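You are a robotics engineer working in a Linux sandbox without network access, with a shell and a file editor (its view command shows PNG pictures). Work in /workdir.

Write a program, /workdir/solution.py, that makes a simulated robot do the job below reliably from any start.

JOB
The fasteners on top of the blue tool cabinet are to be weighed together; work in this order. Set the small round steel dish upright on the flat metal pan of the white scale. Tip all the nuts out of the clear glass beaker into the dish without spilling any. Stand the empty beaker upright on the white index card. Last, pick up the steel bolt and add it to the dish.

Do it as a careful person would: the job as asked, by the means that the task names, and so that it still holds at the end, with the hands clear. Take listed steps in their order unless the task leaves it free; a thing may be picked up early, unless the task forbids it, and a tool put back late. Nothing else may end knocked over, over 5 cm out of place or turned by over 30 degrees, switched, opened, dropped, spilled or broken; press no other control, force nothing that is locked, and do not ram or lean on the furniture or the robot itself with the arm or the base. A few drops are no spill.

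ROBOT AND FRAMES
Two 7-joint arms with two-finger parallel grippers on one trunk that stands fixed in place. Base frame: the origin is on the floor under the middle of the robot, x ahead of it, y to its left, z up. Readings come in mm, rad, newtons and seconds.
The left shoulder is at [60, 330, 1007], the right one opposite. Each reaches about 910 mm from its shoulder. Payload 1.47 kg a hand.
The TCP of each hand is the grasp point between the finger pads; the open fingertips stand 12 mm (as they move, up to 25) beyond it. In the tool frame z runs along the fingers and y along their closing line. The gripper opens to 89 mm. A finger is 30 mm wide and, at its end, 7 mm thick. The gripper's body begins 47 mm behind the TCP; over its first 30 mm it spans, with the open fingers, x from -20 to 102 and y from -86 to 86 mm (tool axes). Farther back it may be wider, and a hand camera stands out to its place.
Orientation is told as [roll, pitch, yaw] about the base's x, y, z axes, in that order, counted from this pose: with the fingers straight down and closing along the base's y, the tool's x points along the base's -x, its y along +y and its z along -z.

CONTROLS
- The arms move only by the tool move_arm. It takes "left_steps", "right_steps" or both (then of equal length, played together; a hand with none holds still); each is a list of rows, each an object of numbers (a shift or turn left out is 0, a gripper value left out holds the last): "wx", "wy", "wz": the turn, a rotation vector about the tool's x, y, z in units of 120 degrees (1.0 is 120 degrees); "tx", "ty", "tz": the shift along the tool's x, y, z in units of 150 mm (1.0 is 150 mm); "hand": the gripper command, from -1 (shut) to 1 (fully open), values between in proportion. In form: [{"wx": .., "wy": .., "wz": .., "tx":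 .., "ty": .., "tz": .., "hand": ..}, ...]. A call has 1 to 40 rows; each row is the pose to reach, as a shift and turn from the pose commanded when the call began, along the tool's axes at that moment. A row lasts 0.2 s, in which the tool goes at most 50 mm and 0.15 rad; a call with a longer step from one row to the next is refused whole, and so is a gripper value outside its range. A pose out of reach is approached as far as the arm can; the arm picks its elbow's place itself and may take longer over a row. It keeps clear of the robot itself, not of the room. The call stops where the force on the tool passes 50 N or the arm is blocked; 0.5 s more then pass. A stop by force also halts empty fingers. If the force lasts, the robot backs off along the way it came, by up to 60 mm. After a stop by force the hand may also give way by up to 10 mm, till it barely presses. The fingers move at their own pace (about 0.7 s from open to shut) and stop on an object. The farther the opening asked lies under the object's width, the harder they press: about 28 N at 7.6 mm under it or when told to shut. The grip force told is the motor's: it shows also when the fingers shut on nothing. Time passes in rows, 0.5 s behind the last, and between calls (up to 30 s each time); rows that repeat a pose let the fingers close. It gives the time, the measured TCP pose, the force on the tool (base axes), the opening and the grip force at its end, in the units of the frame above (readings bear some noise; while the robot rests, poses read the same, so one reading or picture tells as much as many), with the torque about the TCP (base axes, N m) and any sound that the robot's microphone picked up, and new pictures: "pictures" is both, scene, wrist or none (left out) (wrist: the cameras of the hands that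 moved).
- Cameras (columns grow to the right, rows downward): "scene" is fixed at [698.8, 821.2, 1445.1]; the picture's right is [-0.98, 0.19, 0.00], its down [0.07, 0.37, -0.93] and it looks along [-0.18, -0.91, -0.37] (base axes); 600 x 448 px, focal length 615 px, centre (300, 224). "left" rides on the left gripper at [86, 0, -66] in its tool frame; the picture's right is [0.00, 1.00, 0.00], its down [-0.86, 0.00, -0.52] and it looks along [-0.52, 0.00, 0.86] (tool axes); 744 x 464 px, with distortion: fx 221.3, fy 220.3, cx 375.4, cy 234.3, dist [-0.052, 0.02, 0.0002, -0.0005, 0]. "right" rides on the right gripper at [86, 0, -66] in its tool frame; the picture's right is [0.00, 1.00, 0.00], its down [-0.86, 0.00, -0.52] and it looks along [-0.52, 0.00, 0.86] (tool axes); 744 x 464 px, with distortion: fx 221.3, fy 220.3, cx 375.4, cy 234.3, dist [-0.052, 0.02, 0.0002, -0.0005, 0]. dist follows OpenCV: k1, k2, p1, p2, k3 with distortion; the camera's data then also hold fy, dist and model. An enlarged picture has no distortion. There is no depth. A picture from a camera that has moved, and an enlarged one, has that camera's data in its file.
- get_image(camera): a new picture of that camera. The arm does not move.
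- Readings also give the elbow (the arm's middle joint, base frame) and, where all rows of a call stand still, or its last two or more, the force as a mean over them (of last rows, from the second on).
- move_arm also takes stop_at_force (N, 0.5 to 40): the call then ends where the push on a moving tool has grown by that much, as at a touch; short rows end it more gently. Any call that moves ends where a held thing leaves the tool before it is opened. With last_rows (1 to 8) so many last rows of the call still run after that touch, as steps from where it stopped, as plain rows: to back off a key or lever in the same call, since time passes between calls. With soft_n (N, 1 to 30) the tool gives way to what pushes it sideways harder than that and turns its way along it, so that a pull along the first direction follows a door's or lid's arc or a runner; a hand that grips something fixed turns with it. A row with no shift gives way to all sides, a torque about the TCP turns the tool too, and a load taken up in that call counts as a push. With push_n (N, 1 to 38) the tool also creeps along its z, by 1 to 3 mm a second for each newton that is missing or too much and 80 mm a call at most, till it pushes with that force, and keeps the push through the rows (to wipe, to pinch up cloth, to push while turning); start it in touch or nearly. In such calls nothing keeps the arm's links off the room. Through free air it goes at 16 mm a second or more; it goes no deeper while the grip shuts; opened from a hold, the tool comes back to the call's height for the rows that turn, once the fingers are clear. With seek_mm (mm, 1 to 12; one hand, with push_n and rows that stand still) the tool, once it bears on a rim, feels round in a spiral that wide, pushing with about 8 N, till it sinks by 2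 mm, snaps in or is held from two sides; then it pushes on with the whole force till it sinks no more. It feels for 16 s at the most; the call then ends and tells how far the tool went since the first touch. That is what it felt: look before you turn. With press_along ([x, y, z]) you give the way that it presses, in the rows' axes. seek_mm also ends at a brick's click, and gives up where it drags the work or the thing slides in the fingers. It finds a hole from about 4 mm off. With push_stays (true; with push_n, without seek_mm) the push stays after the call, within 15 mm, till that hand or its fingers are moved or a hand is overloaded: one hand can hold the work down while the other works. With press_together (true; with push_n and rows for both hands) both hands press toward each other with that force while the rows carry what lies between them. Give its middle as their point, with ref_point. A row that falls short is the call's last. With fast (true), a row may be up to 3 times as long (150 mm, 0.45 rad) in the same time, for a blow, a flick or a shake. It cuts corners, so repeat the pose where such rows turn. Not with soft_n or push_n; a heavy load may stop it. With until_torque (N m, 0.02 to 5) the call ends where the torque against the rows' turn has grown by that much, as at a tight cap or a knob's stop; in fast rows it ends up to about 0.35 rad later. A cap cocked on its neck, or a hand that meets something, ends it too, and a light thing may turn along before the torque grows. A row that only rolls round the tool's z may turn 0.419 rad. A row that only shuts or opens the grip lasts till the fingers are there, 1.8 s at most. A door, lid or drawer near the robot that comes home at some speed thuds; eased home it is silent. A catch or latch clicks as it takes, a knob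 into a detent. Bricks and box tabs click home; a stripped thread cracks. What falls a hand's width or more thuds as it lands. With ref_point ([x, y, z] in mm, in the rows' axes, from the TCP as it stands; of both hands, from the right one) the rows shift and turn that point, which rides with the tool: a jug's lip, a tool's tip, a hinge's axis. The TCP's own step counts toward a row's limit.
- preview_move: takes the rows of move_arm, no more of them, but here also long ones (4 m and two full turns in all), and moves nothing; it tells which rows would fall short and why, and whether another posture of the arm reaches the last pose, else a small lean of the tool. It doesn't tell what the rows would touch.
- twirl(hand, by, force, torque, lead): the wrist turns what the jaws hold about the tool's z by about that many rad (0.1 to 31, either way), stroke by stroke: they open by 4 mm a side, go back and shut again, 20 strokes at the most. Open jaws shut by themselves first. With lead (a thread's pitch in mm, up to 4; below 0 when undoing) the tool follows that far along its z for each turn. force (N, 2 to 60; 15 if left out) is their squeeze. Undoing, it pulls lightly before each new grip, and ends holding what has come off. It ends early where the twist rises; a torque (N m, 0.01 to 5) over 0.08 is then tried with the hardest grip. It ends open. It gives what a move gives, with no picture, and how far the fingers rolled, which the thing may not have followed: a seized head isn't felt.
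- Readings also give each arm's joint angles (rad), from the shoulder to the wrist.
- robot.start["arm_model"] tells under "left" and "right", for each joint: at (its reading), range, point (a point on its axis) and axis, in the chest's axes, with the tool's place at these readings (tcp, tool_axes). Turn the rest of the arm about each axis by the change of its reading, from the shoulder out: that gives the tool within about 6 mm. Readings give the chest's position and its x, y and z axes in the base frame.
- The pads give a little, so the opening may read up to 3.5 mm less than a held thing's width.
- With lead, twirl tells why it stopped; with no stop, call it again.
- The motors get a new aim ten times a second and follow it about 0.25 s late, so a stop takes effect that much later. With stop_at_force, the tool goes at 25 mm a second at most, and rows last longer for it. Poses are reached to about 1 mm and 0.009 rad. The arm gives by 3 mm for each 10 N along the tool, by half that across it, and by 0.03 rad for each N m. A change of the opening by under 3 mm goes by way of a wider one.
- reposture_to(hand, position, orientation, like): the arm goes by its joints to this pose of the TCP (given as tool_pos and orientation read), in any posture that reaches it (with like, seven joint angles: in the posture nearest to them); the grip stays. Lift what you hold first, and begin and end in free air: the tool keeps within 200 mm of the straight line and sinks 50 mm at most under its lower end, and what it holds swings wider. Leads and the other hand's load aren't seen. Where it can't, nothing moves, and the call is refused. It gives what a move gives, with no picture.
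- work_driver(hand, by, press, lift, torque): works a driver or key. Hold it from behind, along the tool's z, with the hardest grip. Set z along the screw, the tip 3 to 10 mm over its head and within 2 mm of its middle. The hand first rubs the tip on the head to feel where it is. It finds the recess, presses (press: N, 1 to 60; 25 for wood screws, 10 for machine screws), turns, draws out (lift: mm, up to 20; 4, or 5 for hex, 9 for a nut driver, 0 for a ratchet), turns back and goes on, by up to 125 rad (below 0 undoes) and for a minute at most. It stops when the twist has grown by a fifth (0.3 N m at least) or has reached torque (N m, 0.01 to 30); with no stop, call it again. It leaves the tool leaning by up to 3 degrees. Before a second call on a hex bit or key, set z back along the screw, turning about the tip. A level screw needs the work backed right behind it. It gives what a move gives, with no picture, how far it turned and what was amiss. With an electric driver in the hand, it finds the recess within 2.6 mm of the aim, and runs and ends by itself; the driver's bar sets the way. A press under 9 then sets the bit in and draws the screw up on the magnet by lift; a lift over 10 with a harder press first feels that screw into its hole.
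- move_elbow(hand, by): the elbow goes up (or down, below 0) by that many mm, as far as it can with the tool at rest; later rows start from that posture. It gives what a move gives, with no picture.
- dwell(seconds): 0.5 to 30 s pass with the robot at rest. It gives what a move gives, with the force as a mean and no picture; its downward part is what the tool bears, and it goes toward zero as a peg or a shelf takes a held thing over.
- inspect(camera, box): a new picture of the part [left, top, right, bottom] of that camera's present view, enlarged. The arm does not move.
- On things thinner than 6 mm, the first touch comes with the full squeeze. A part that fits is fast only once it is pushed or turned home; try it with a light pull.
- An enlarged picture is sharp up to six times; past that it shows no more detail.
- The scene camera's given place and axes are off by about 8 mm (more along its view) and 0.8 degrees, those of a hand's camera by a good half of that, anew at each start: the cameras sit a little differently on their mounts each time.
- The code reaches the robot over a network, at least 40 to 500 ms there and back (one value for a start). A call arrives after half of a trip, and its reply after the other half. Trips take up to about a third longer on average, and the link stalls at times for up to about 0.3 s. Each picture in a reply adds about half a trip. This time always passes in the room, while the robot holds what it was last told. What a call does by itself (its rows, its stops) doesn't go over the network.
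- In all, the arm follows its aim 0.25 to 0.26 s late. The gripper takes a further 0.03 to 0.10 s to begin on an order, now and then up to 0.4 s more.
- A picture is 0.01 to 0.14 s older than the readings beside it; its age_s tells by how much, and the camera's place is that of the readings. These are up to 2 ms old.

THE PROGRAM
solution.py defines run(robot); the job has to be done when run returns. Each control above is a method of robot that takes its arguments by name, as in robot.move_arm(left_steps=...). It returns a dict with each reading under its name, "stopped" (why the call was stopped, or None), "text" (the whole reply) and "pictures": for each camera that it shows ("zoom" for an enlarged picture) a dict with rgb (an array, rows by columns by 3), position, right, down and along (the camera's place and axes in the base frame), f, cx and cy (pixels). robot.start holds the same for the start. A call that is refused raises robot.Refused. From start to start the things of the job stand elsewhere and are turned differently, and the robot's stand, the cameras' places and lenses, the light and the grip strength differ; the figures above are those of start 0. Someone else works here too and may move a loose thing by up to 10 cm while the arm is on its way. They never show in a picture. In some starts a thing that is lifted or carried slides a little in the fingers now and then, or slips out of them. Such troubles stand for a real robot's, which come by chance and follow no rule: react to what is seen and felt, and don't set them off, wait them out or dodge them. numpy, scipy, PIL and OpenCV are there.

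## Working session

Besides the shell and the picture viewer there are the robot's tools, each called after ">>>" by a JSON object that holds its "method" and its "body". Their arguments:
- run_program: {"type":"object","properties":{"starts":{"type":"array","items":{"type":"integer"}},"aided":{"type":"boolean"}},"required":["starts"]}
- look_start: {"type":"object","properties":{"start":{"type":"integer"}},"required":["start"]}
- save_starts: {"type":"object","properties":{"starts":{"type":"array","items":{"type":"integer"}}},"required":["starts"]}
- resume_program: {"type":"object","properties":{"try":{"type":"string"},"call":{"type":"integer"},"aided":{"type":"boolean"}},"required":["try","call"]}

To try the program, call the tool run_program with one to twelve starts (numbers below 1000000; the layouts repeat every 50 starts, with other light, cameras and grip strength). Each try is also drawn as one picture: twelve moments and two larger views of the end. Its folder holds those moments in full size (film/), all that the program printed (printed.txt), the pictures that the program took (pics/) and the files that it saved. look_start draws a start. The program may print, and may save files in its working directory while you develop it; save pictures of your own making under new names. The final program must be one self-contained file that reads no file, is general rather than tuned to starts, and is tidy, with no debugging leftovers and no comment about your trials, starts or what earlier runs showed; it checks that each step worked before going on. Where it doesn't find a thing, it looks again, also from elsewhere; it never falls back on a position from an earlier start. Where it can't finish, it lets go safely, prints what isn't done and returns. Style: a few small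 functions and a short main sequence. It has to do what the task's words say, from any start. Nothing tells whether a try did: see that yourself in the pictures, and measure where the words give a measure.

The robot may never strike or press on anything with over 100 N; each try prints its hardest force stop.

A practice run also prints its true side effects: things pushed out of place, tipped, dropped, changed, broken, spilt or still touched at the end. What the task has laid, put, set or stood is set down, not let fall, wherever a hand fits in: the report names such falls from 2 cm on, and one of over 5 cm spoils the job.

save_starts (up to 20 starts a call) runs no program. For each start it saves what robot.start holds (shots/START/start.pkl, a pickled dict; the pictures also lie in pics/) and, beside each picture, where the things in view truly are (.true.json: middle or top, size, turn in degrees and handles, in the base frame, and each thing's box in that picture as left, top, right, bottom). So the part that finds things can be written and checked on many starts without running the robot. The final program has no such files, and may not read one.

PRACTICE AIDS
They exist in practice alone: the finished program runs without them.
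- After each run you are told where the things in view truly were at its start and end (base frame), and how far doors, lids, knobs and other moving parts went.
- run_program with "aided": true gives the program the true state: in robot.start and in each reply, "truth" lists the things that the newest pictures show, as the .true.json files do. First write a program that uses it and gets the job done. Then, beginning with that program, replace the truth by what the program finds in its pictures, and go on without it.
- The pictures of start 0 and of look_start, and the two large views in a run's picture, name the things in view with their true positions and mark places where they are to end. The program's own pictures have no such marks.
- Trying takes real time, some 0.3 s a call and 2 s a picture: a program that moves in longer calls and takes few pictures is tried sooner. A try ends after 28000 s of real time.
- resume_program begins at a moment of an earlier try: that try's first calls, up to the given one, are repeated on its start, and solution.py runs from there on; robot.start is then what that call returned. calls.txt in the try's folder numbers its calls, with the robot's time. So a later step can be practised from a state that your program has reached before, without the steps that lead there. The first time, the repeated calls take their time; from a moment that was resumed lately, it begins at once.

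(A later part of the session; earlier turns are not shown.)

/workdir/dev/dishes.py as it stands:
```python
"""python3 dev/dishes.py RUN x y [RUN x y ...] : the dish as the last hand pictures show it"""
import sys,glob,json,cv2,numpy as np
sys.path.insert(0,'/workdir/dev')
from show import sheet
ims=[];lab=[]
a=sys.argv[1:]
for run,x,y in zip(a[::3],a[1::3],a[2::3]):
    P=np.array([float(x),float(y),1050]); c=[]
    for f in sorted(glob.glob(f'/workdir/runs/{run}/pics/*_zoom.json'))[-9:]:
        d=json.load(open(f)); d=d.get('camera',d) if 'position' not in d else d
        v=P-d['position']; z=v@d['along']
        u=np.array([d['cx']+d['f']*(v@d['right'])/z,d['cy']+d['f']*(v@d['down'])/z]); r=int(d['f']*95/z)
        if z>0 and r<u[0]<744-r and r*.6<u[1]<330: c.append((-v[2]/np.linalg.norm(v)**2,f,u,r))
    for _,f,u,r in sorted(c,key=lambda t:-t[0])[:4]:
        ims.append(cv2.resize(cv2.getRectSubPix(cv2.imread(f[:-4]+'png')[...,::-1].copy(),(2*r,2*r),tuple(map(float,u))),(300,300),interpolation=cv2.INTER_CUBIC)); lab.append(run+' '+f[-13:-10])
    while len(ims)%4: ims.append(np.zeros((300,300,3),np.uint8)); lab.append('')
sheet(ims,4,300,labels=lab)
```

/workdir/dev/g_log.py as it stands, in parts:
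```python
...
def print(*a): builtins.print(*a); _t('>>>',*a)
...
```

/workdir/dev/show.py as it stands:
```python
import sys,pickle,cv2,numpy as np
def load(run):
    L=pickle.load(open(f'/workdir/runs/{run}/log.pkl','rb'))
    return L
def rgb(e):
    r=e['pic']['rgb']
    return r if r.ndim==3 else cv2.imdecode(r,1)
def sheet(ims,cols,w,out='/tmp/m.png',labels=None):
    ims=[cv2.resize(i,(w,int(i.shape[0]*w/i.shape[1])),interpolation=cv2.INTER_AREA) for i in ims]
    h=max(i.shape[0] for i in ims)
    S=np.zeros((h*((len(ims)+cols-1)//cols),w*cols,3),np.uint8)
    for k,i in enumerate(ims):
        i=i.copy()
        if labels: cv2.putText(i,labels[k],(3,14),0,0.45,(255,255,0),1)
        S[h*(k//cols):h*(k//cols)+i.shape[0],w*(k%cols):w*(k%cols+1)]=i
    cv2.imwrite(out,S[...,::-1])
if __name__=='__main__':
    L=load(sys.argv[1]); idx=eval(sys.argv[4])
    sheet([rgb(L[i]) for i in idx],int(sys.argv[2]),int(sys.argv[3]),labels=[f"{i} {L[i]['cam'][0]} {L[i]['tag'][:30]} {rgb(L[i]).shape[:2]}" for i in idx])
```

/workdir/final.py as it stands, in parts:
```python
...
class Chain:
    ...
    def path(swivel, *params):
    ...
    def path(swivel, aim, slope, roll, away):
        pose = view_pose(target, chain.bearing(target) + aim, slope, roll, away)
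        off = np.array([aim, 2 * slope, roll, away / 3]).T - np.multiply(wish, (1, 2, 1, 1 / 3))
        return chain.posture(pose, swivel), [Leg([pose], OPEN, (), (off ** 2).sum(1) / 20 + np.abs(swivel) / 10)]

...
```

View /workdir/runs/022_start248/film.png

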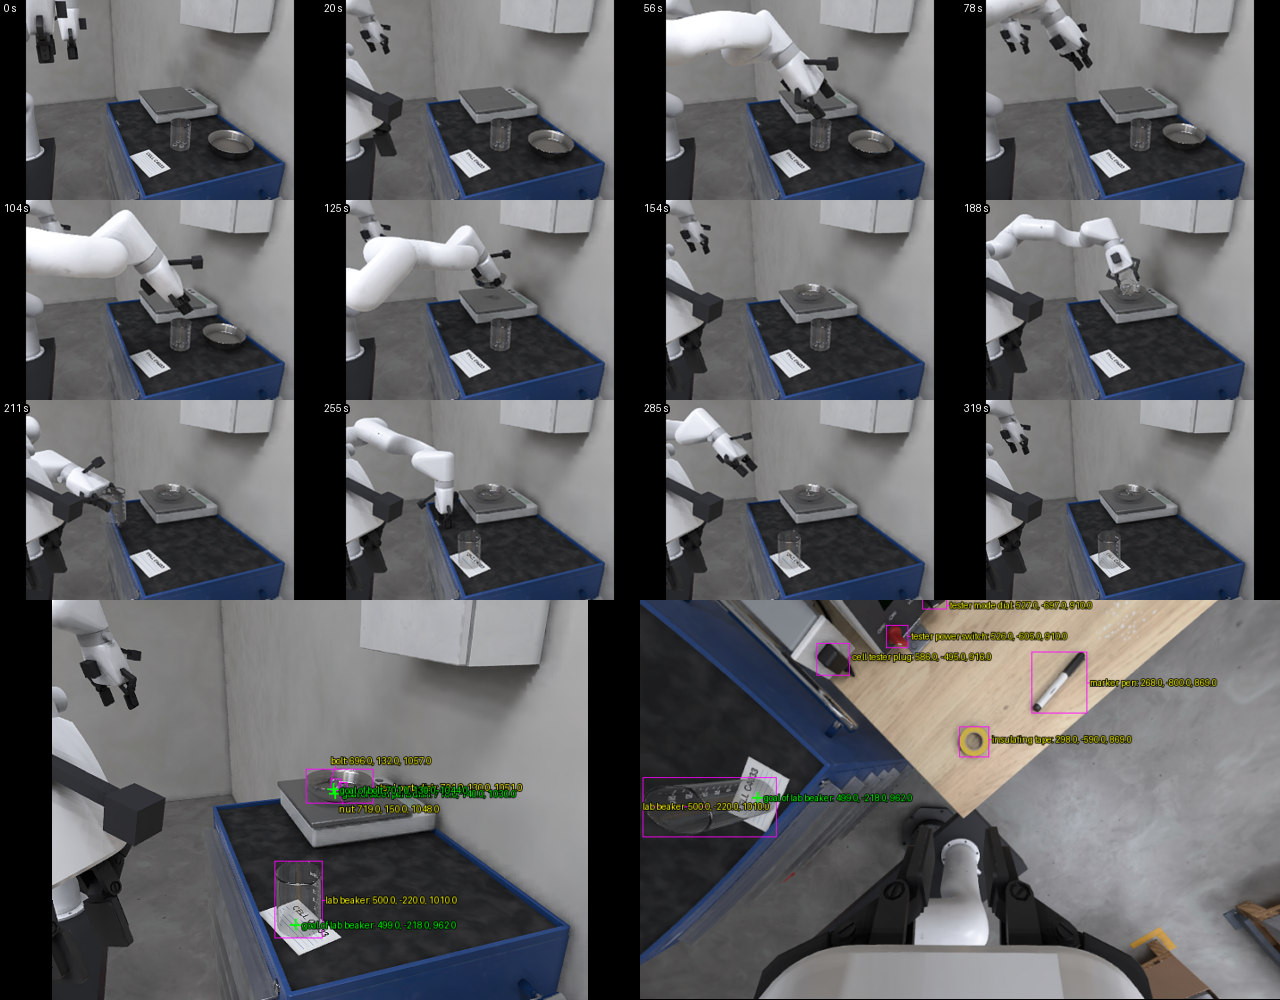

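```bash
cd /workdir && OMP_NUM_THREADS=1 python3 dev/dishes.py 022_start248 701 130 022_start236 670 181 022_start215 663 181 022_start226 647 235; cat runs/022_start236/printed.txt runs/022_start215/printed.txt
```

```text
Looking again: the fingers have not closed on the bolt as they should
Looking again: the fingers have not closed on the bolt as they should
Looking again: the bolt is not between the fingers
```

View /tmp/m.png

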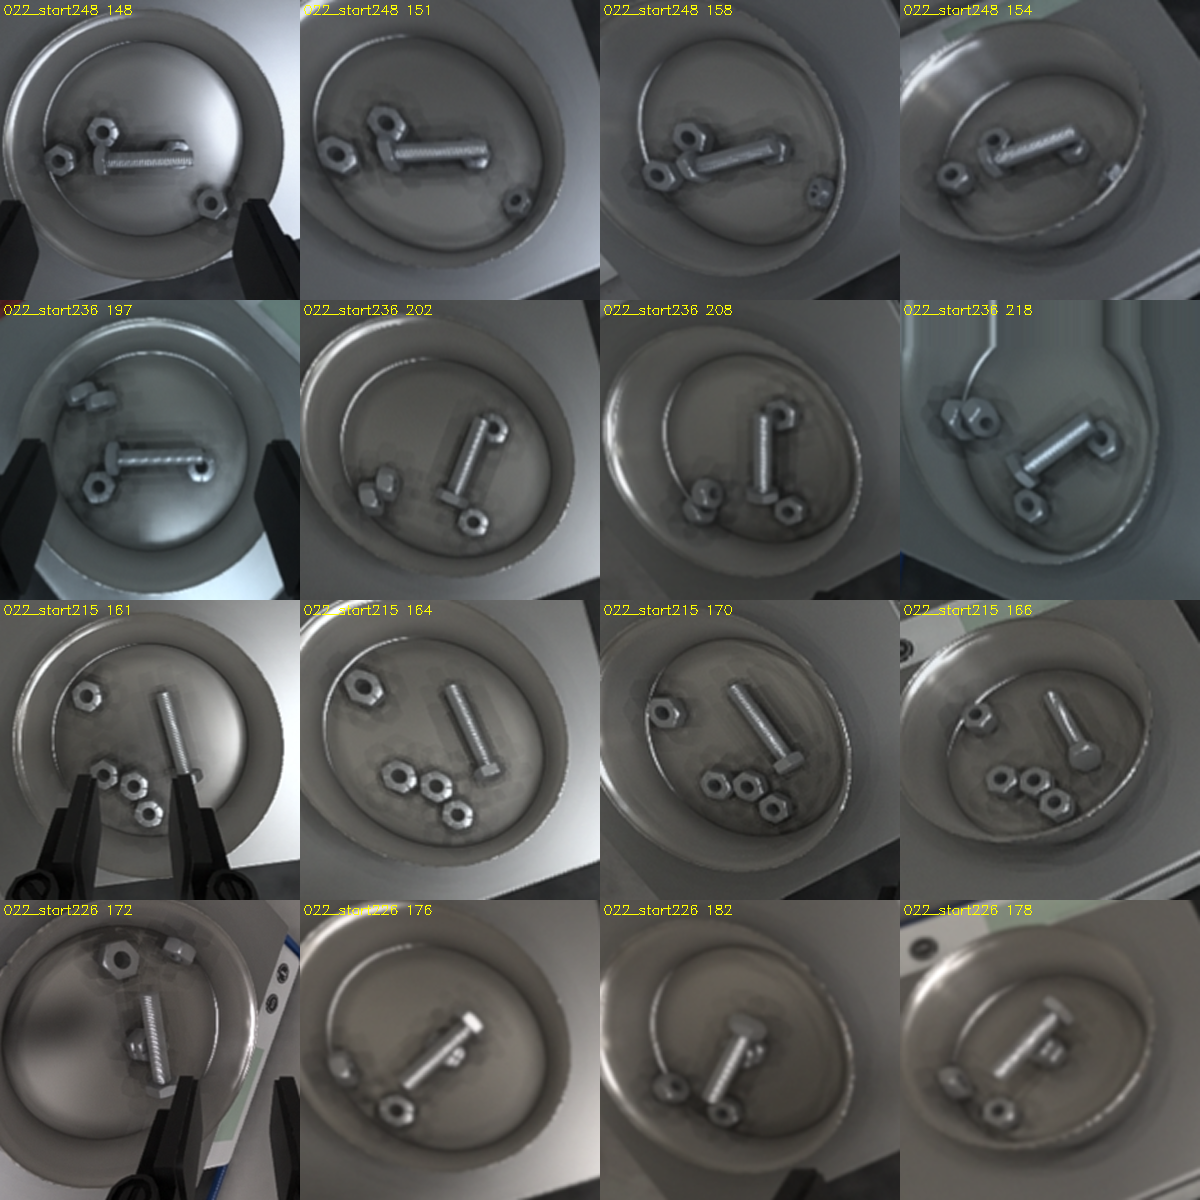

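```bash
cd /workdir && sed -n '88,180p' runs/022_start236/calls.txt | paste - - - | cut -c1-150; ls runs/022_start236/pics/*_zoom.png | xargs -n1 basename | tr '\n' ' '; echo; sed -n '88,150p' runs/022_start215/calls.txt | paste - - - | cut -c1-150; ls runs/022_start215/pics/*_zoom.png | xargs -n1 basename | tr '\n' ' '; sed -n 1,20p dev/show.py
```

```text
88 208.0 s move_arm	89 208.1 s inspect	90 210.6 s move_arm
91 212.9 s move_arm	92 213.9 s move_arm	93 216.3 s move_arm
94 217.7 s move_arm	95 219.6 s move_arm	96 222.9 s move_arm
97 225.5 s reposture_to	98 227.6 s reposture_to	99 227.7 s inspect
100 230.6 s reposture_to	101 230.7 s inspect	102 232.9 s reposture_to
103 233.1 s inspect	104 235.4 s reposture_to	105 235.6 s inspect
106 238.9 s reposture_to	107 242.1 s reposture_to	108 242.2 s inspect
109 245.2 s reposture_to	110 245.4 s inspect	111 248.5 s reposture_to
112 248.6 s inspect	113 250.3 s reposture_to	114 250.4 s inspect
115 277.2 s reposture_to	116 279.6 s move_arm	117 279.7 s inspect
118 282.9 s move_arm	119 283.0 s inspect	120 286.1 s move_arm
121 286.2 s inspect	122 288.9 s move_arm	123 291.7 s move_arm
124 292.5 s move_arm	125 294.7 s move_arm	126 296.7 s move_arm
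127 298.6 s move_arm	128 302.6 s move_arm	129 304.5 s reposture_to
130 307.2 s reposture_to	131 307.3 s inspect	132 310.2 s reposture_to
133 310.3 s inspect	134 312.6 s reposture_to	135 312.7 s inspect
136 315.1 s reposture_to	137 315.2 s inspect	138 318.8 s reposture_to
139 322.0 s reposture_to	140 322.1 s inspect	141 325.3 s reposture_to
142 325.4 s inspect	143 327.7 s reposture_to	144 327.8 s inspect
145 329.4 s reposture_to	146 329.6 s inspect	147 359.0 s reposture_to
148 361.4 s move_arm	149 361.5 s inspect	150 364.6 s move_arm
151 364.8 s inspect	152 367.7 s move_arm	153 367.9 s inspect
154 370.5 s move_arm	155 373.0 s move_arm	156 373.8 s move_arm
157 375.6 s move_arm	158 377.3 s move_arm	159 380.0 s move_arm
160 383.6 s move_arm	161 383.8 s inspect	162 384.9 s move_arm
163 387.1 s move_arm	164 389.9 s move_arm	165 390.9 s move_arm
166 392.4 s move_arm	167 392.5 s inspect	168 395.5 s move_arm
169 398.4 s reposture_to	170 400.4 s reposture_to	171 400.5 s inspect
172 402.8 s reposture_to	173 402.9 s inspect	174 405.6 s reposture_to
175 405.7 s inspect	176 408.2 s reposture_to	177 408.3 s inspect
178 411.5 s reposture_to	179 414.8 s reposture_to	180 414.9 s inspect
001_zoom.png 002_zoom.png 006_zoom.png 009_zoom.png 011_zoom.png 013_zoom.png 017_zoom.png 020_zoom.png 022_zoom.png 024_zoom.png 028_zoom.png 030_zoom.png 033_zoom.png 036_zoom.png 040_zoom.png 043_zoom.png 050_zoom.png 057_zoom.png 060_zoom.png 062_zoom.png 065_zoom.png 069_zoom.png 072_zoom.png 074_zoom.png 077_zoom.png 084_zoom.png 087_zoom.png 089_zoom.png 091_zoom.png 099_zoom.png 105_zoom.png 107_zoom.png 110_zoom.png 121_zoom.png 123_zoom.png 126_zoom.png 128_zoom.png 131_zoom.png 133_zoom.png 136_zoom.png 138_zoom.png 142_zoom.png 144_zoom.png 146_zoom.png 157_zoom.png 160_zoom.png 162_zoom.png 164_zoom.png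 167_zoom.png 169_zoom.png 172_zoom.png 174_zoom.png 178_zoom.png 180_zoom.png 182_zoom.png 191_zoom.png 197_zoom.png 202_zoom.png 204_zoom.png 206_zoom.png 208_zoom.png 211_zoom.png 213_zoom.png 215_zoom.png 218_zoom.png 
88 194.0 s inspect	89 196.5 s move_arm	90 198.4 s move_arm
91 199.3 s move_arm	92 200.2 s move_arm	93 201.3 s move_arm
94 203.8 s move_arm	95 205.2 s move_arm	96 206.8 s reposture_to
97 206.9 s inspect	98 209.0 s reposture_to	99 209.1 s inspect
100 211.3 s reposture_to	101 211.4 s inspect	102 213.0 s reposture_to
103 213.1 s inspect	104 215.7 s reposture_to	105 218.9 s reposture_to
106 219.0 s inspect	107 221.1 s reposture_to	108 221.2 s inspect
109 224.2 s reposture_to	110 224.3 s inspect	111 225.9 s reposture_to
112 226.0 s inspect	113 254.8 s reposture_to	114 257.5 s reposture_to
115 258.9 s move_arm	116 259.0 s inspect	117 261.9 s move_arm
118 262.0 s inspect	119 264.7 s move_arm	120 264.8 s inspect
121 267.3 s move_arm	122 269.3 s move_arm	123 270.1 s move_arm
124 270.9 s move_arm	125 271.9 s move_arm	126 274.5 s move_arm
127 277.0 s move_arm	128 277.1 s inspect	129 278.1 s move_arm
130 280.4 s move_arm	131 283.0 s move_arm	132 284.0 s move_arm
133 285.4 s move_arm	134 285.5 s inspect	135 287.4 s move_arm
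136 289.1 s reposture_to	137 289.2 s inspect	138 291.3 s reposture_to
139 291.4 s inspect	140 293.6 s reposture_to	141 293.7 s inspect
142 295.5 s reposture_to	143 295.6 s inspect	144 298.4 s reposture_to
145 301.6 s reposture_to	146 301.7 s inspect	147 304.6 s reposture_to
148 304.6 s inspect	149 307.3 s reposture_to	150 307.4 s inspect
001_zoom.png 002_zoom.png 006_zoom.png 009_zoom.png 011_zoom.png 013_zoom.png 017_zoom.png 020_zoom.png 022_zoom.png 024_zoom.png 028_zoom.png 031_zoom.png 033_zoom.png 037_zoom.png 040_zoom.png 043_zoom.png 050_zoom.png 057_zoom.png 060_zoom.png 062_zoom.png 065_zoom.png 069_zoom.png 072_zoom.png 074_zoom.png 077_zoom.png 085_zoom.png 087_zoom.png 089_zoom.png 092_zoom.png 099_zoom.png 105_zoom.png 107_zoom.png 109_zoom.png 119_zoom.png 121_zoom.png 124_zoom.png 126_zoom.png 129_zoom.png 132_zoom.png 134_zoom.png 136_zoom.png 141_zoom.png 143_zoom.png 145_zoom.png 154_zoom.png 161_zoom.png 164_zoom.png 166_zoom.png 168_zoom.png 170_zoom.png 174_zoom.png 176_zoom.png 178_zoom.png 180_zoom.png import sys,pickle,cv2,numpy as np
def load(run):
    L=pickle.load(open(f'/workdir/runs/{run}/log.pkl','rb'))
    return L
def rgb(e):
    r=e['pic']['rgb']
    return r if r.ndim==3 else cv2.imdecode(r,1)
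def sheet(ims,cols,w,out='/tmp/m.png',labels=None):
    ims=[cv2.resize(i,(w,int(i.shape[0]*w/i.shape[1])),interpolation=cv2.INTER_AREA) for i in ims]
    h=max(i.shape[0] for i in ims)
    S=np.zeros((h*((len(ims)+cols-1)//cols),w*cols,3),np.uint8)
    for k,i in enumerate(ims):
        i=i.copy()
        if labels: cv2.putText(i,labels[k],(3,14),0,0.45,(255,255,0),1)
        S[h*(k//cols):h*(k//cols)+i.shape[0],w*(k%cols):w*(k%cols+1)]=i
    cv2.imwrite(out,S[...,::-1])
if __name__=='__main__':
    L=load(sys.argv[1]); idx=eval(sys.argv[4])
    sheet([rgb(L[i]) for i in idx],int(sys.argv[2]),int(sys.argv[3]),labels=[f"{i} {L[i]['cam'][0]} {L[i]['tag'][:30]} {rgb(L[i]).shape[:2]}" for i in idx])
```

View /workdir/runs/022_start236/film.png

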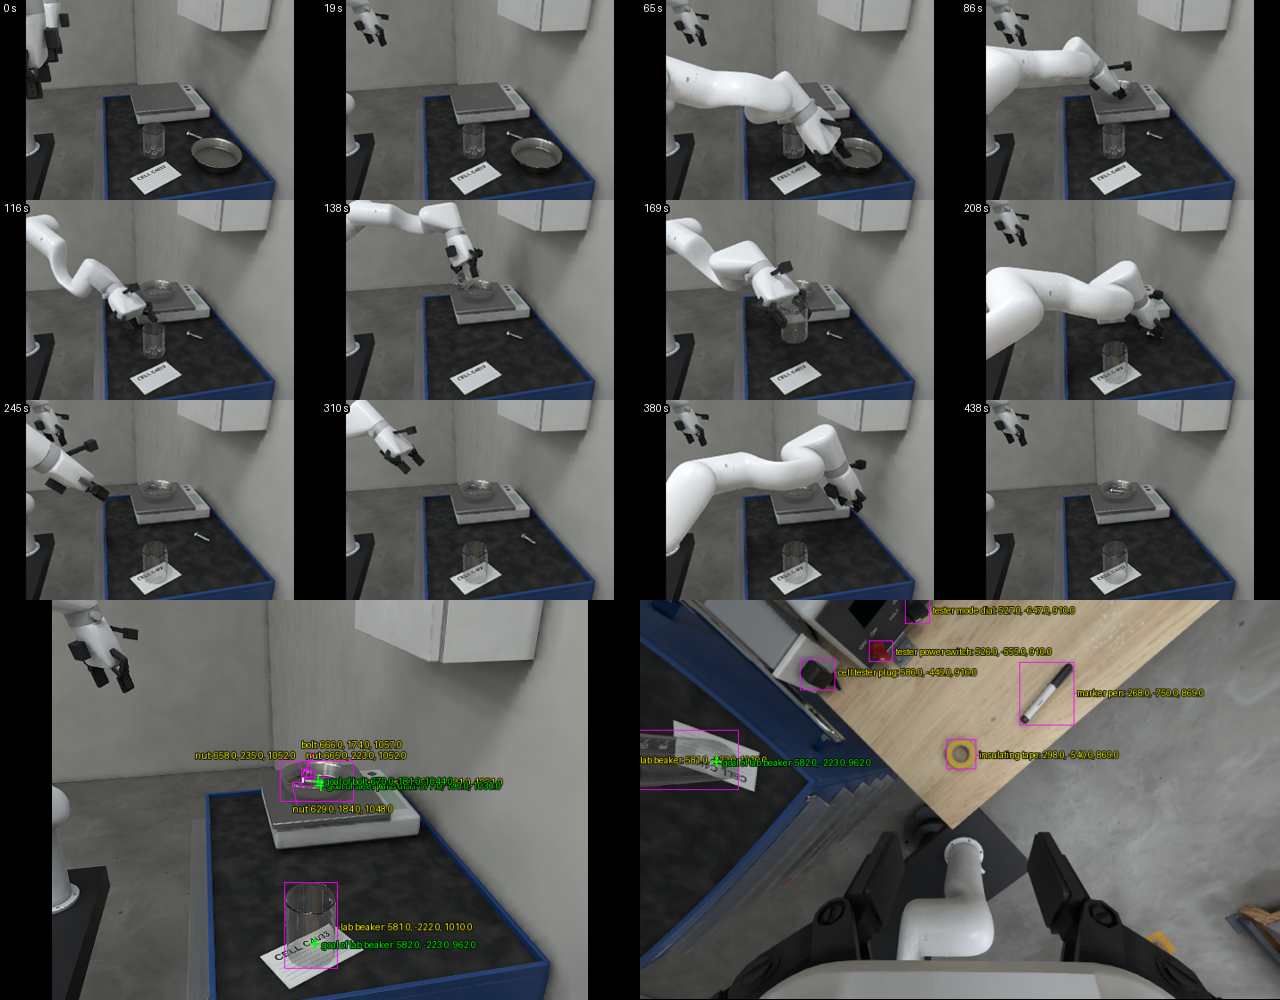

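```bash
cd /workdir && cat > /tmp/s.py <<'E'
import sys,cv2
sys.path.insert(0,'dev')
from show import sheet
run=sys.argv[1]; idx=sys.argv[2:]
sheet([cv2.imread(f'runs/{run}/pics/{int(i):03d}_zoom.png')[...,::-1][60:420,130:620] for i in idx],3,440,labels=idx)
E
python3 /tmp/s.py 022_start236 105 107 110 142 144 146 178 180 182 191 197
```

```text
(no output)
```

View /tmp/m.png

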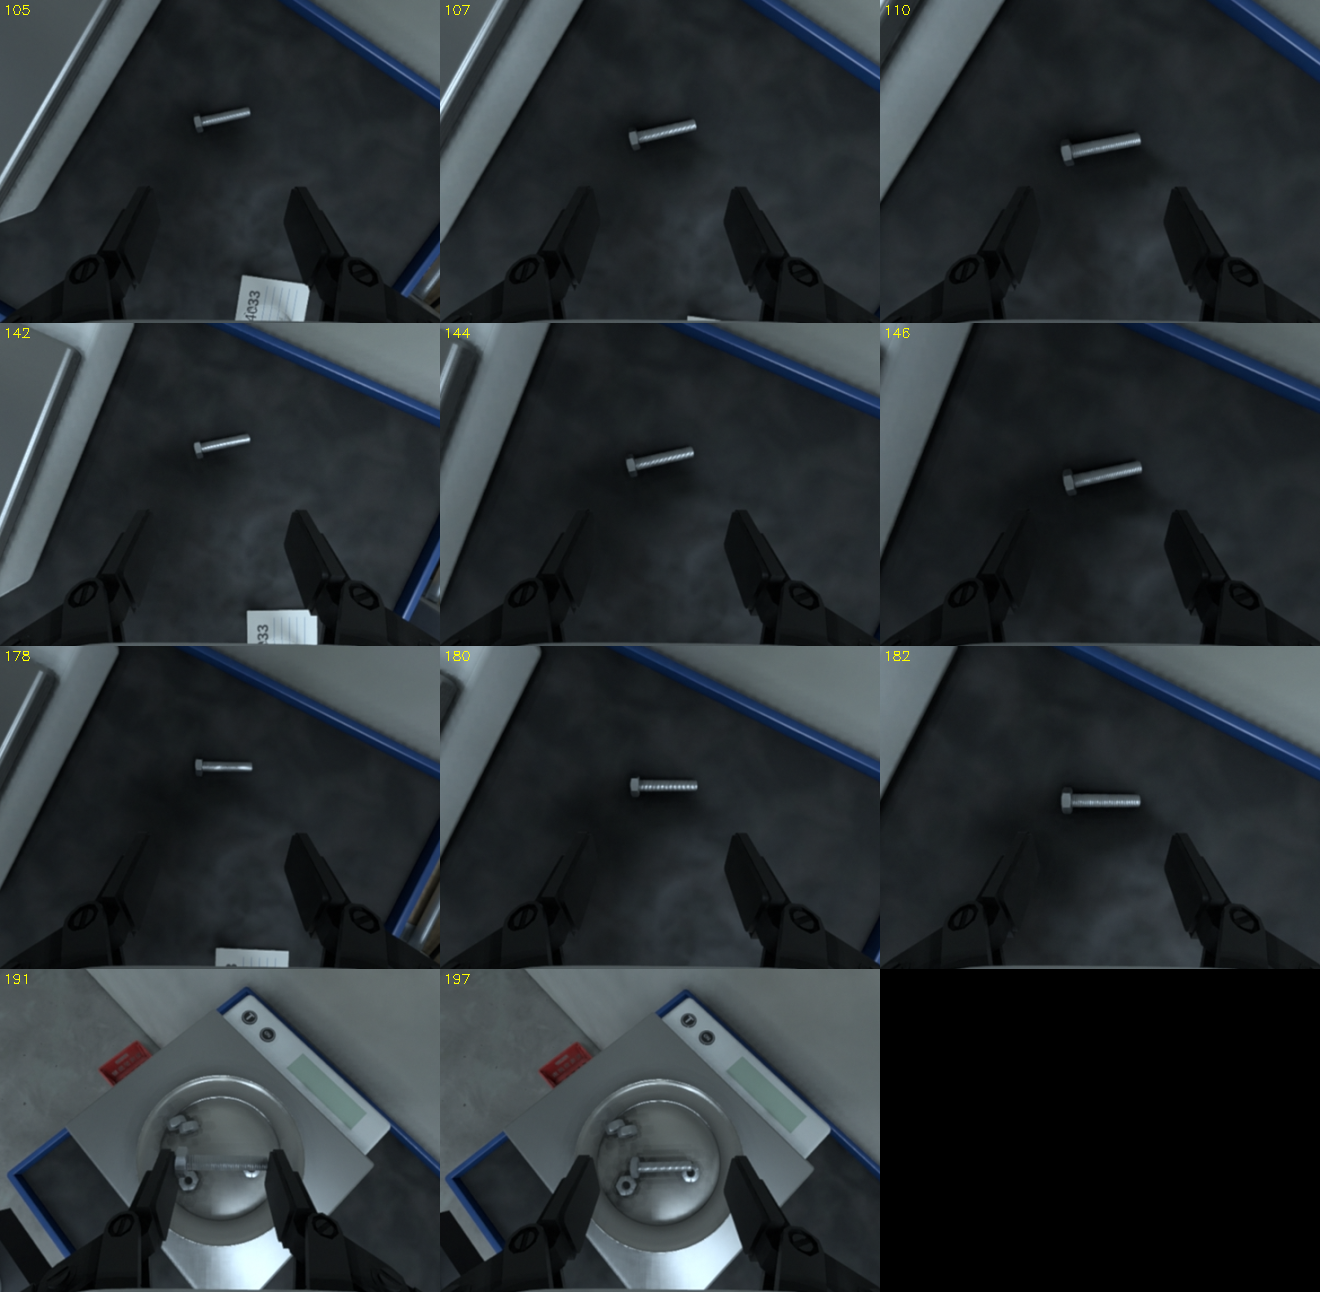

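```bash
cd /workdir && diff old/parts_v1/c_paths.py parts/c_paths.py | head -90; cat > solution.py <<'E'
def run(robot):
    s = robot.start
    for h in ("left", "right"):
        print(h, s.get(h + "_tool_pos"), s.get(h + "_orientation"), s.get(h + "_gripper_width"), s.get(h + "_contact_force"))
    robot.inspect(camera="right", box=[222, 120, 522, 340])
    for w in (66, 60, 54, 46, 0, 0):
        r = robot.move_arm(right_steps=[{"hand": 2 * w / 89 - 1}])
        print(w, r["clock"], r["right_gripper_width"], r["right_grip_force"], r["right_contact_force"], r["right_tool_pos"], r["stopped"])
        robot.inspect(camera="right", box=[222, 120, 522, 340])
E
```

```text
5a6,8
> # aside is the shift from the hold to where the hand comes down before it edges in.
> Grasp = namedtuple("Grasp", "hold cost aside", defaults=(0, shift([0])))
> 
7c10,12
< CARRY_HEIGHT, FREE_HEIGHT, POUR_TILTS = 120, 220, (0, 40, 75, 90, 103, 118)
---
> CARRY_HEIGHT, FREE_HEIGHT = MAT + 130, MAT + 220
> # The beaker's tilt at each stage of the pour, and the height of its lip over the dish's rim.
> POUR_STAGES = {0: 150, 25: 108, 45: 82, 75: 40, 90: 15, 103: 12, 118: 10}
15c20
<     return wall @ shift(z=depth - (DISH_HEIGHT - DISH_FLOOR - 3)) @ lean, np.maximum(slant - 20, 0) * 0.3
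---
>     return Grasp(wall @ shift(z=depth - (DISH_HEIGHT - DISH_FLOOR - 3)) @ lean, np.maximum(slant - 20, 0) * 0.3)
20c25,36
<     return turn(Z, facing + around) @ shift(-5, 0, BEAKER_HEIGHT - 33) @ turn(Y, 90 + slope) @ turn(Z, 180), 0
---
>     return Grasp(turn(Z, facing + around) @ shift(-5, 0, BEAKER_HEIGHT - 33) @ turn(Y, 90 + slope) @ turn(Z, 180))
> 
> 
> def low_pinch(yaw, lean, slant, offset, width):
>     """A grasp of that width with the fingertips just over the ground."""
>     hold = turn(Z, yaw) @ shift(offset) @ turn(X, lean) @ turn(Y, slant) @ FINGERS_DOWN @ shift(z=-fingertip(width))
>     lowest = carry(hold, finger_points(width + 10))[..., 2].min(-1)
>     return Grasp(shift(z=1 - lowest) @ hold, (slant / 10) ** 2 + (offset / 4) ** 2 + (lowest / 2.5) ** 4)
> 
> 
> def shank_grasp(_, side, slant, lean, offset):
>     return low_pinch(180.0 * (side > 0), lean, slant, offset, 10)
23,28c39,43
< def bolt_grasp(_, side, slant, lean):
<     """Pinch the shank with the lowest part of the fingertips, just over the mat."""
<     tips = shift(8 * np.clip(slant / 15, -1, 1), 0, -fingertip(10))
<     hold = turn(Z, 180.0 * (side > 0)) @ turn(X, lean) @ turn(Y, slant) @ FINGERS_DOWN @ tips
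<     lowest = carry(hold, finger_points(20))[..., 2].min(-1)
<     return shift(z=1 - lowest) @ hold, (slant / 10) ** 2 + (lean / 4) ** 2
---
> def ends_grasp(_, side, slant, skew, offset):
>     """Pinch the bolt by its ends, for where it lies along a wall and no finger fits in between."""
>     yaw = np.copysign(90, side) + skew
>     hold, cost, _ = low_pinch(yaw, 0, slant, offset, BOLT_LENGTH)
>     return Grasp(hold, cost + 20 + (skew / 10) ** 2, place_of(turn(Z, yaw) @ shift(offset)))
31,32c46,48
< def carried(world, thing):
<     return raised(thing, world["cabinet"][2, 3] + CARRY_HEIGHT)
---
> def carried(tool, hold):
>     """The tool's pose straight above, with the held thing at the height at which it is carried."""
>     return raised(tool @ np.linalg.inv(hold), CARRY_HEIGHT) @ hold
40,46c56
< def delivery(world, hold, final, width, ignore, cost):
<     """Over the place, down to it, and out along the fingers."""
<     over = carried(world, final @ np.linalg.inv(hold)) @ hold
<     return [Leg([over, final, final @ BACK_OFF], width, ignore, cost)]
< 
< 
< def route_to_pan(chain, world, hold, aim, short):
---
> def route_to_pan(chain, world, hold, opening, aim, short):
48c58,59
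<     return delivery(world, hold, upright(spot, hold, chain.bearing(spot) + aim), 34, ["dish"], short * 0.3)
---
>     final = upright(spot, hold, chain.bearing(spot) + aim)
>     return [Leg([carried(final, hold), final, final @ BACK_OFF], opening, ["dish"], short * 0.3)]
56,57c67,68
<     rise = BEAKER_HEIGHT * np.cos(np.radians(tilt)) * (1 if tilt < 90 else 0.15)
<     beaker = shift(-25, 0, DISH_HEIGHT + 15 + rise) @ turn(Y, tilt) @ shift(-BEAKER_RADIUS, 0, -BEAKER_HEIGHT)
---
>     lip = shift(-25, 0, DISH_HEIGHT + POUR_STAGES[tilt])
>     beaker = lip @ turn(Y, tilt) @ shift(-BEAKER_RADIUS, 0, -BEAKER_HEIGHT)
62,63c73,74
< def route_to_pour(chain, world, hold, side, first_twist, last_twist, aim):
<     parts = np.interp(POUR_TILTS, (90, POUR_TILTS[-1]), (0, 1))
---
> def route_to_pour(chain, world, hold, _, side, first_twist, last_twist, aim):
>     parts = np.interp(list(POUR_STAGES), (90, max(POUR_STAGES)), (0, 1))
66,67c77,78
<              for tilt, twist in zip(POUR_TILTS, twists)]
<     return [Leg(poses + poses[-2::-1], 75, ["beaker"])]
---
>              for tilt, twist in zip(POUR_STAGES, twists)]
>     return [Leg(poses + poses[-2::-1], 2 * BEAKER_RADIUS + 4, ["beaker"])]
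70,72c81,86
< def route_to_card(chain, world, hold, aim):
<     final = upright(world["card"], hold, chain.bearing(world["card"]) + 180 + aim)
<     return delivery(world, hold, final, OPEN, ["beaker"], 0)
---
> def route_to_card(chain, world, hold, opening, aim):
>     """By way of a place short of the card, from where the camera sees all of it."""
>     aim = aim + chain.bearing(world["card"])
```

>>> {"method": "resume_program", "body": {"try": "022_start236", "call": 92}}

```text
start 236: the program ran to its end; ended at 219 s after 13 calls; force stops 0; side effects: nut dish bolt8 is still touched; picture: runs/023_start236/film.png
truly, at the start (base frame, mm): steel parts dish middle [772.0, -197.0, 981.0], turned -49.0 degrees; bench scale pan top [677.0, 190.0, 1030.0], turned -90.0 degrees; lab beaker middle [597.0, -112.0, 1007.0], turned 90.0 degrees; card top [582.0, -224.0, 962.0], turned -159.0 degrees; bolt middle [756.0, -50.0, 969.0], turned -45.0 degrees; nut dish top [772.0, -197.0, 974.0], turned -49.0 degrees; index card middle [582.0, -224.0, 961.0], turned 25.0 degrees
truly, at the end (base frame, mm): steel parts dish middle [670.0, 181.0, 1051.0], turned -10.0 degrees; bench scale pan top [677.0, 190.0, 1030.0], turned -90.0 degrees; lab beaker middle [581.0, -222.0, 1010.0], turned 97.0 degrees; card top [582.0, -224.0, 962.0], turned -159.0 degrees; bolt middle [768.0, -69.0, 969.0], turned -53.0 degrees; nut dish top [670.0, 181.0, 1044.0], turned -10.0 degrees; top tool cabinet drawer middle [569.0, 20.0, 872.0], slid to 0.0 (shut 0.0, open 375.0); index card middle [582.0, -224.0, 961.0], turned 25.0 degrees; bench scale middle [709.0, 190.0, 995.0], turned 90.0 degrees; second tool cabinet drawer middle [569.0, 20.0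, 779.0], slid to 0.0 (shut 0.0, open 375.0); scale power key middle [825.0, 255.0, 1015.0], slid to -0.0 (shut 0.0, open 2.0); third tool cabinet drawer middle [569.0, 20.0, 685.0], slid to 0.0 (shut 0.0, open 375.0); scale tare key middle [825.0, 290.0, 1015.0], slid to -0.0 (shut 0.0, open 2.0); cell tester plug middle [586.0, -445.0, 916.0], turned -90.0 degrees; cell tester cord middle [656.0, -475.0, 870.0]; fourth tool cabinet drawer middle [569.0, 20.0, 592.0], slid to 0.0 (shut 0.0, open 375.0)
truly, parts that move: tester power switch turns from -30 (shut) to 30 (open) degrees: -30 at the start, -30 to -30 on the way, -30 at the end; tester mode dial turns from -66 (shut) to 66 (open) degrees: -66 at the start, -66 to -66 on the way, -66 at the end; scale power key slides from 0 (shut) to 2 (open) mm: -0 at the start, -0 to -0 on the way, -0 at the end; scale tare key slides from 0 (shut) to 2 (open) mm: -0 at the start, -0 to -0 on the way, -0 at the end; top tool cabinet drawer slides from 0 (shut) to 375 (open) mm: 0 at the start, 0 to 0 on the way, 0 at the end; first aid cabinet door turns from 0 (shut) to 105 (open) degrees: 0 at the start, 0 to 0 on the way, 0 at the end; second tool cabinet drawer slides from 0 (shut) to 375 (open) mm: 0 at the start, 0 to 0 on the way, 0 at the end; third tool cabinet drawer slides from 0 (shut) to 375 (open) mm: 0 at the start, 0 to 0 on the way, 0 at the end
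left [249.4, 506.6, 1206.7] [0.002, 0.293, -2.393] 88.8 [0.6, 0.1, -0.2]
right [732.3, -65.2, 987.1] [0.0, 0.48, -2.515] 77.1 [-0.3, -0.4, 0.4]
66 212.4 66.5 0.0 [-1.2, 0.4, 0.0] [732.3, -65.4, 986.7] None
60 213.7 60.5 0.0 [-0.6, 0.4, -0.6] [732.3, -65.4, 986.7] None
54 214.9 54.4 0.0 [-0.8, 0.5, -0.7] [732.3, -65.4, 986.7] None
46 216.2 46.4 0.8 [0.1, 0.3, 0.9] [732.5, -65.6, 987.6] None
0 218.0 6.6 27.9 [-0.4, 0.0, 3.9] [731.9, -65.2, 989.0] None
0 219.0 6.6 27.5 [-0.7, -1.0, 4.1] [731.9, -65.2, 989.0] None
```

```bash
cd /workdir && cp old/final_v2.py solution.py && ls runs/023_start236/pics/*_zoom.png | tail -8; python3 - <<'E'
import sys,cv2,glob
sys.path.insert(0,'dev')
from show import sheet
f=sorted(glob.glob('runs/023_start236/pics/*_zoom.png'))[-7:-1]
sheet([cv2.imread(x)[...,::-1] for x in f],3,440,labels=[x[-12:] for x in f])
E
diff old/final_v1.py old/final_v2.py
```

```text
runs/023_start236/pics/115_zoom.png
runs/023_start236/pics/117_zoom.png
runs/023_start236/pics/119_zoom.png
runs/023_start236/pics/121_zoom.png
runs/023_start236/pics/123_zoom.png
runs/023_start236/pics/126_zoom.png
runs/023_start236/pics/128_zoom.png
280a281,283
> # aside is the shift from the hold to where the hand comes down before it edges in.
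> Grasp = namedtuple("Grasp", "hold cost aside", defaults=(0, shift([0])))
> 
292c295
<     return wall @ shift(z=depth - (DISH_HEIGHT - DISH_FLOOR - 3)) @ lean, np.maximum(slant - 20, 0) * 0.3
---
>     return Grasp(wall @ shift(z=depth - (DISH_HEIGHT - DISH_FLOOR - 3)) @ lean, np.maximum(slant - 20, 0) * 0.3)
297c300
<     return turn(Z, facing + around) @ shift(-5, 0, BEAKER_HEIGHT - 33) @ turn(Y, 90 + slope) @ turn(Z, 180), 0
---
>     return Grasp(turn(Z, facing + around) @ shift(-5, 0, BEAKER_HEIGHT - 33) @ turn(Y, 90 + slope) @ turn(Z, 180))
300,303c303,305
< def bolt_grasp(yaw, width, _, side, slant, lean, offset):
<     """Pinch the bolt across its shank (yaw 0) or by its ends, with the fingertips just over the ground."""
<     tips = shift(offset, 0, -fingertip(width))
<     hold = turn(Z, yaw + 180.0 * (side > 0)) @ turn(X, lean) @ turn(Y, slant) @ FINGERS_DOWN @ tips
---
> def low_pinch(yaw, lean, slant, offset, width):
>     """A grasp of that width with the fingertips just over the ground."""
>     hold = turn(Z, yaw) @ shift(offset) @ turn(X, lean) @ turn(Y, slant) @ FINGERS_DOWN @ shift(z=-fingertip(width))
305c307,318
<     return shift(z=1 - lowest) @ hold, yaw / 4 + (slant / 10) ** 2 + (offset / 4) ** 2 + (lowest / 2.5) ** 4
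---
>     return Grasp(shift(z=1 - lowest) @ hold, (slant / 10) ** 2 + (offset / 4) ** 2 + (lowest / 2.5) ** 4)
> 
> 
> def shank_grasp(_, side, slant, lean, offset):
>     return low_pinch(180.0 * (side > 0), lean, slant, offset, 10)
> 
> 
> def ends_grasp(_, side, slant, skew, offset):
>     """Pinch the bolt by its ends, for where it lies along a wall and no finger fits in between."""
>     yaw = np.copysign(90, side) + skew
>     hold, cost, _ = low_pinch(yaw, 0, slant, offset, BOLT_LENGTH)
>     return Grasp(hold, cost + 20 + (skew / 10) ** 2, place_of(turn(Z, yaw) @ shift(offset)))
381,382c394,395
<     Handling("bolt", 28, (6, 22), Choice(partial(bolt_grasp, 0, 10), ((-1, 1), (-35, 45), (-12, 12), (-9, 9)))),
<     Handling("bolt", 78, (46, 66), Choice(partial(bolt_grasp, 90, 56), ((-1, 1), (-35, 45), (-2, 2), (-12, 12))))]
---
>     Handling("bolt", 28, (6, 22), Choice(shank_grasp, ((-1, 1), (-35, 45), (-12, 12), (-9, 9)))),
>     Handling("bolt", 78, (46, 66), Choice(ends_grasp, ((-1, 1), (-35, 45), (-30, 30), (-15, 15))))]
384c397
< Plan = namedtuple("Plan", "cost handling posture hold variants")
---
> Plan = namedtuple("Plan", "cost handling posture hold aside variants")
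394,397c407,411
<         hold, cost = handling.grasp.make(chain.bearing(thing), *variants[handling.grasp])
<         grasp = thing @ hold
<         stage = staging(chain, grasp @ BACK_OFF)
<         legs = [Leg([stage, grasp @ BACK_OFF], opening, (), cost), Leg([grasp, carried(grasp, hold)], opening, [name])]
---
>         hold, cost, aside = handling.grasp.make(chain.bearing(thing), *variants[handling.grasp])
>         entry = thing @ aside @ hold
>         stage = staging(chain, entry @ BACK_OFF)
>         legs = [Leg([stage, entry @ BACK_OFF], opening, (), cost),
>                 Leg([entry, thing @ hold, carried(thing @ hold, hold)], opening, [name])]
400c414
<         return chain.posture(stage, swivel), legs, hold, variants
---
>         return chain.posture(stage, swivel), legs, hold, aside, variants
405,406c419,420
<         posture, _, hold, variants = path(*found[1][:, None])
<         return Plan(found[0], handling, posture, hold[0], {route: variants[route][:, 0] for route in routes})
---
>         posture, _, hold, aside, variants = path(*found[1][:, None])
>         return Plan(found[0], handling, posture, hold[0], aside[0], {route: variants[route][:, 0] for route in routes})
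783c797
< ROW_TIME, TOUCH = 0.2, 3
---
> ROW_TIME, TOUCH, SHUT = 0.2, 3, 1.5
816,820c830,832
<         if self.load:
<             least, most = self.handling.held
<             if "left the tool" in stopped or not least < self.width < most:
<                 lost, self.load = self.load, None
<                 raise Trouble(f"the {lost} is not between the fingers")
---
>         if self.load and self.width < SHUT:
>             lost, self.load = self.load, None
>             raise Trouble(f"the {lost} is not between the fingers")
986c998
< def approach(cell, arm):
---
> def approach(cell, arm, aside):
988,989c1000,1001
<     name, opening, held, _ = arm.handling
<     arm.move(cell.world[name] @ arm.hold @ BACK_OFF, speed=150, width=opening)
---
>     name, entry = arm.handling.name, aside @ arm.hold
>     arm.move(cell.world[name] @ entry @ BACK_OFF, speed=150, width=arm.handling.opening)
993c1005
<         if arm.move(cell.world[name] @ arm.hold @ shift(z=-away), speed=25, feel=True):
---
>         if arm.move(cell.world[name] @ entry @ shift(z=-away), speed=25, feel=True):
995,1000c1007,1018
<     if name != "bolt":
<         arm.move(cell.world[name] @ arm.hold, speed=15, feel=True)
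<         if cell.check(name, arm.look()) > 12:
<             raise Trouble(f"the {name} is not between the open fingers")
<     elif arm.move(shift(z=-7) @ cell.world[name] @ arm.hold, speed=10, feel=True):
<         arm.move(shift(z=0.5 + fingertip(held[0]) - fingertip(opening)) @ arm.pose)
---
>     if name == "bolt":
>         return feel_for_bolt(arm, cell.world[name], aside)
>     arm.move(cell.world[name] @ arm.hold, speed=15, feel=True)
>     if cell.check(name, arm.look()) > 12:
>         raise Trouble(f"the {name} is not between the open fingers")
> 
> 
> def feel_for_bolt(arm, bolt, aside):
>     """Touch the ground, rise by as much as the closing fingers reach out, and edge in as far as there is room."""
>     if arm.move(shift(z=-10) @ bolt @ aside @ arm.hold, speed=10, feel=True):
>         arm.move(shift(z=0.5 + fingertip(arm.handling.held[0]) - fingertip(arm.handling.opening)) @ arm.pose)
>     arm.move(raised(bolt @ np.linalg.inv(aside) @ arm.hold, arm.pose[2, 3]), speed=10, feel=True)
1014c1032
<     approach(cell, arm)
---
>     approach(cell, arm, plan.aside)
1016a1035,1037
>     if not plan.handling.held[0] < arm.width < plan.handling.held[1]:
>         arm.grip(plan.handling.opening)
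>         raise Trouble(f"the fingers have not closed on the {name} as they should")
1035a1057
>             arm.grip(0, arm.load)
```

View /tmp/m.png

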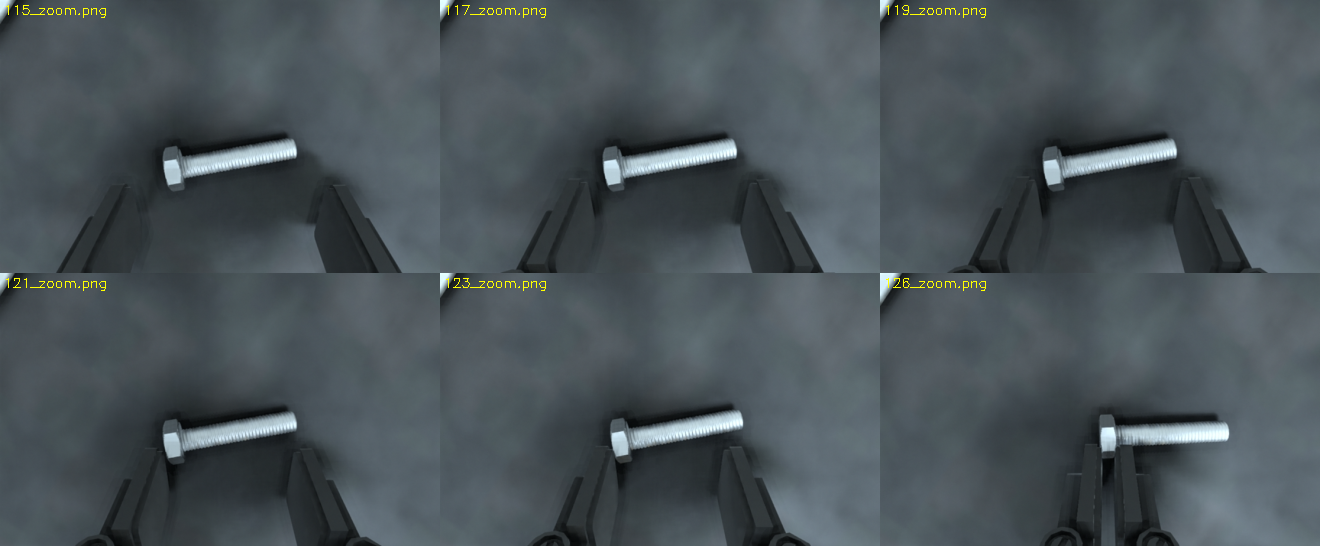

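```bash
cd /workdir && cat > solution.py <<'E'
def run(robot):
    s = robot.start
    h = "right"
    print(h, s.get(h + "_tool_pos"), s.get(h + "_orientation"), s.get(h + "_gripper_width"), s.get(h + "_contact_force"), s["stopped"])
    robot.inspect(camera="right", box=[222, 120, 522, 340])
    for w in (66, 60, 54, 46, 0):
        r = robot.move_arm(right_steps=[{"hand": 2 * w / 89 - 1}])
        print(w, r["clock"], r["right_gripper_width"], r["right_grip_force"], r["right_contact_force"], r["right_tool_pos"], r["stopped"])
        robot.inspect(camera="right", box=[222, 120, 522, 340])
E
```

```text
(no output)
```

>>> {"method": "resume_program", "body": {"try": "022_start236", "call": 93}}

```text
start 236: the program ran to its end; ended at 220 s after 11 calls; force stops 0; side effects: nut dish bolt8 is still touched; picture: runs/024_start236/film.png
truly, at the start (base frame, mm): steel parts dish middle [772.0, -197.0, 981.0], turned -49.0 degrees; bench scale pan top [677.0, 190.0, 1030.0], turned -90.0 degrees; lab beaker middle [597.0, -112.0, 1007.0], turned 90.0 degrees; card top [582.0, -224.0, 962.0], turned -159.0 degrees; bolt middle [756.0, -50.0, 969.0], turned -45.0 degrees; nut dish top [772.0, -197.0, 974.0], turned -49.0 degrees; index card middle [582.0, -224.0, 961.0], turned 25.0 degrees
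truly, at the end (base frame, mm): lab beaker middle [581.0, -222.0, 1010.0], turned 97.0 degrees; card top [582.0, -224.0, 962.0], turned -159.0 degrees; bolt middle [775.0, -65.0, 969.0], turned -55.0 degrees; top tool cabinet drawer middle [569.0, 20.0, 872.0], slid to 0.0 (shut 0.0, open 375.0); index card middle [582.0, -224.0, 961.0], turned 25.0 degrees; bench scale middle [709.0, 190.0, 995.0], turned 90.0 degrees; second tool cabinet drawer middle [569.0, 20.0, 779.0], slid to 0.0 (shut 0.0, open 375.0); third tool cabinet drawer middle [569.0, 20.0, 685.0], slid to 0.0 (shut 0.0, open 375.0); fourth tool cabinet drawer middle [569.0, 20.0, 592.0], slid to 0.0 (shut 0.0, open 375.0)
truly, parts that move: top tool cabinet drawer slides from 0 (shut) to 375 (open) mm: 0 at the start, 0 to 0 on the way, 0 at the end; second tool cabinet drawer slides from 0 (shut) to 375 (open) mm: 0 at the start, 0 to 0 on the way, 0 at the end; scale power key slides from 0 (shut) to 2 (open) mm: -0 at the start, -0 to -0 on the way, -0 at the end; third tool cabinet drawer slides from 0 (shut) to 375 (open) mm: 0 at the start, 0 to 0 on the way, 0 at the end; scale tare key slides from 0 (shut) to 2 (open) mm: -0 at the start, -0 to -0 on the way, -0 at the end; fourth tool cabinet drawer slides from 0 (shut) to 375 (open) mm: 0 at the start, 0 to 0 on the way, 0 at the end
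right [746.4, -55.4, 986.5] [-0.002, 0.48, -2.517] 77.1 [-0.3, -0.4, 0.4] None
66 214.8 66.5 0.0 [-1.2, 0.4, 0.0] [746.3, -55.5, 986.8] None
60 216.1 60.5 0.0 [-0.6, 0.4, -0.6] [746.3, -55.5, 986.8] None
54 217.3 54.4 0.4 [-0.9, 0.7, -0.3] [746.2, -55.4, 987.0] None
46 218.5 44.8 1.4 [0.5, -1.0, 2.5] [746.5, -55.1, 988.3] None
0 220.1 6.9 27.3 [0.0, 0.6, 6.4] [747.1, -54.5, 992.9] None
```

```bash
cd /workdir && cp old/final_v2.py solution.py && python3 - <<'E'
import sys,cv2,glob
sys.path.insert(0,'dev')
from show import sheet
f=sorted(glob.glob('runs/024_start236/pics/*_zoom.png'))[-6:]
sheet([cv2.imread(x)[...,::-1] for x in f],3,440,labels=[x[-12:] for x in f])
E
```

```text
(no output)
```

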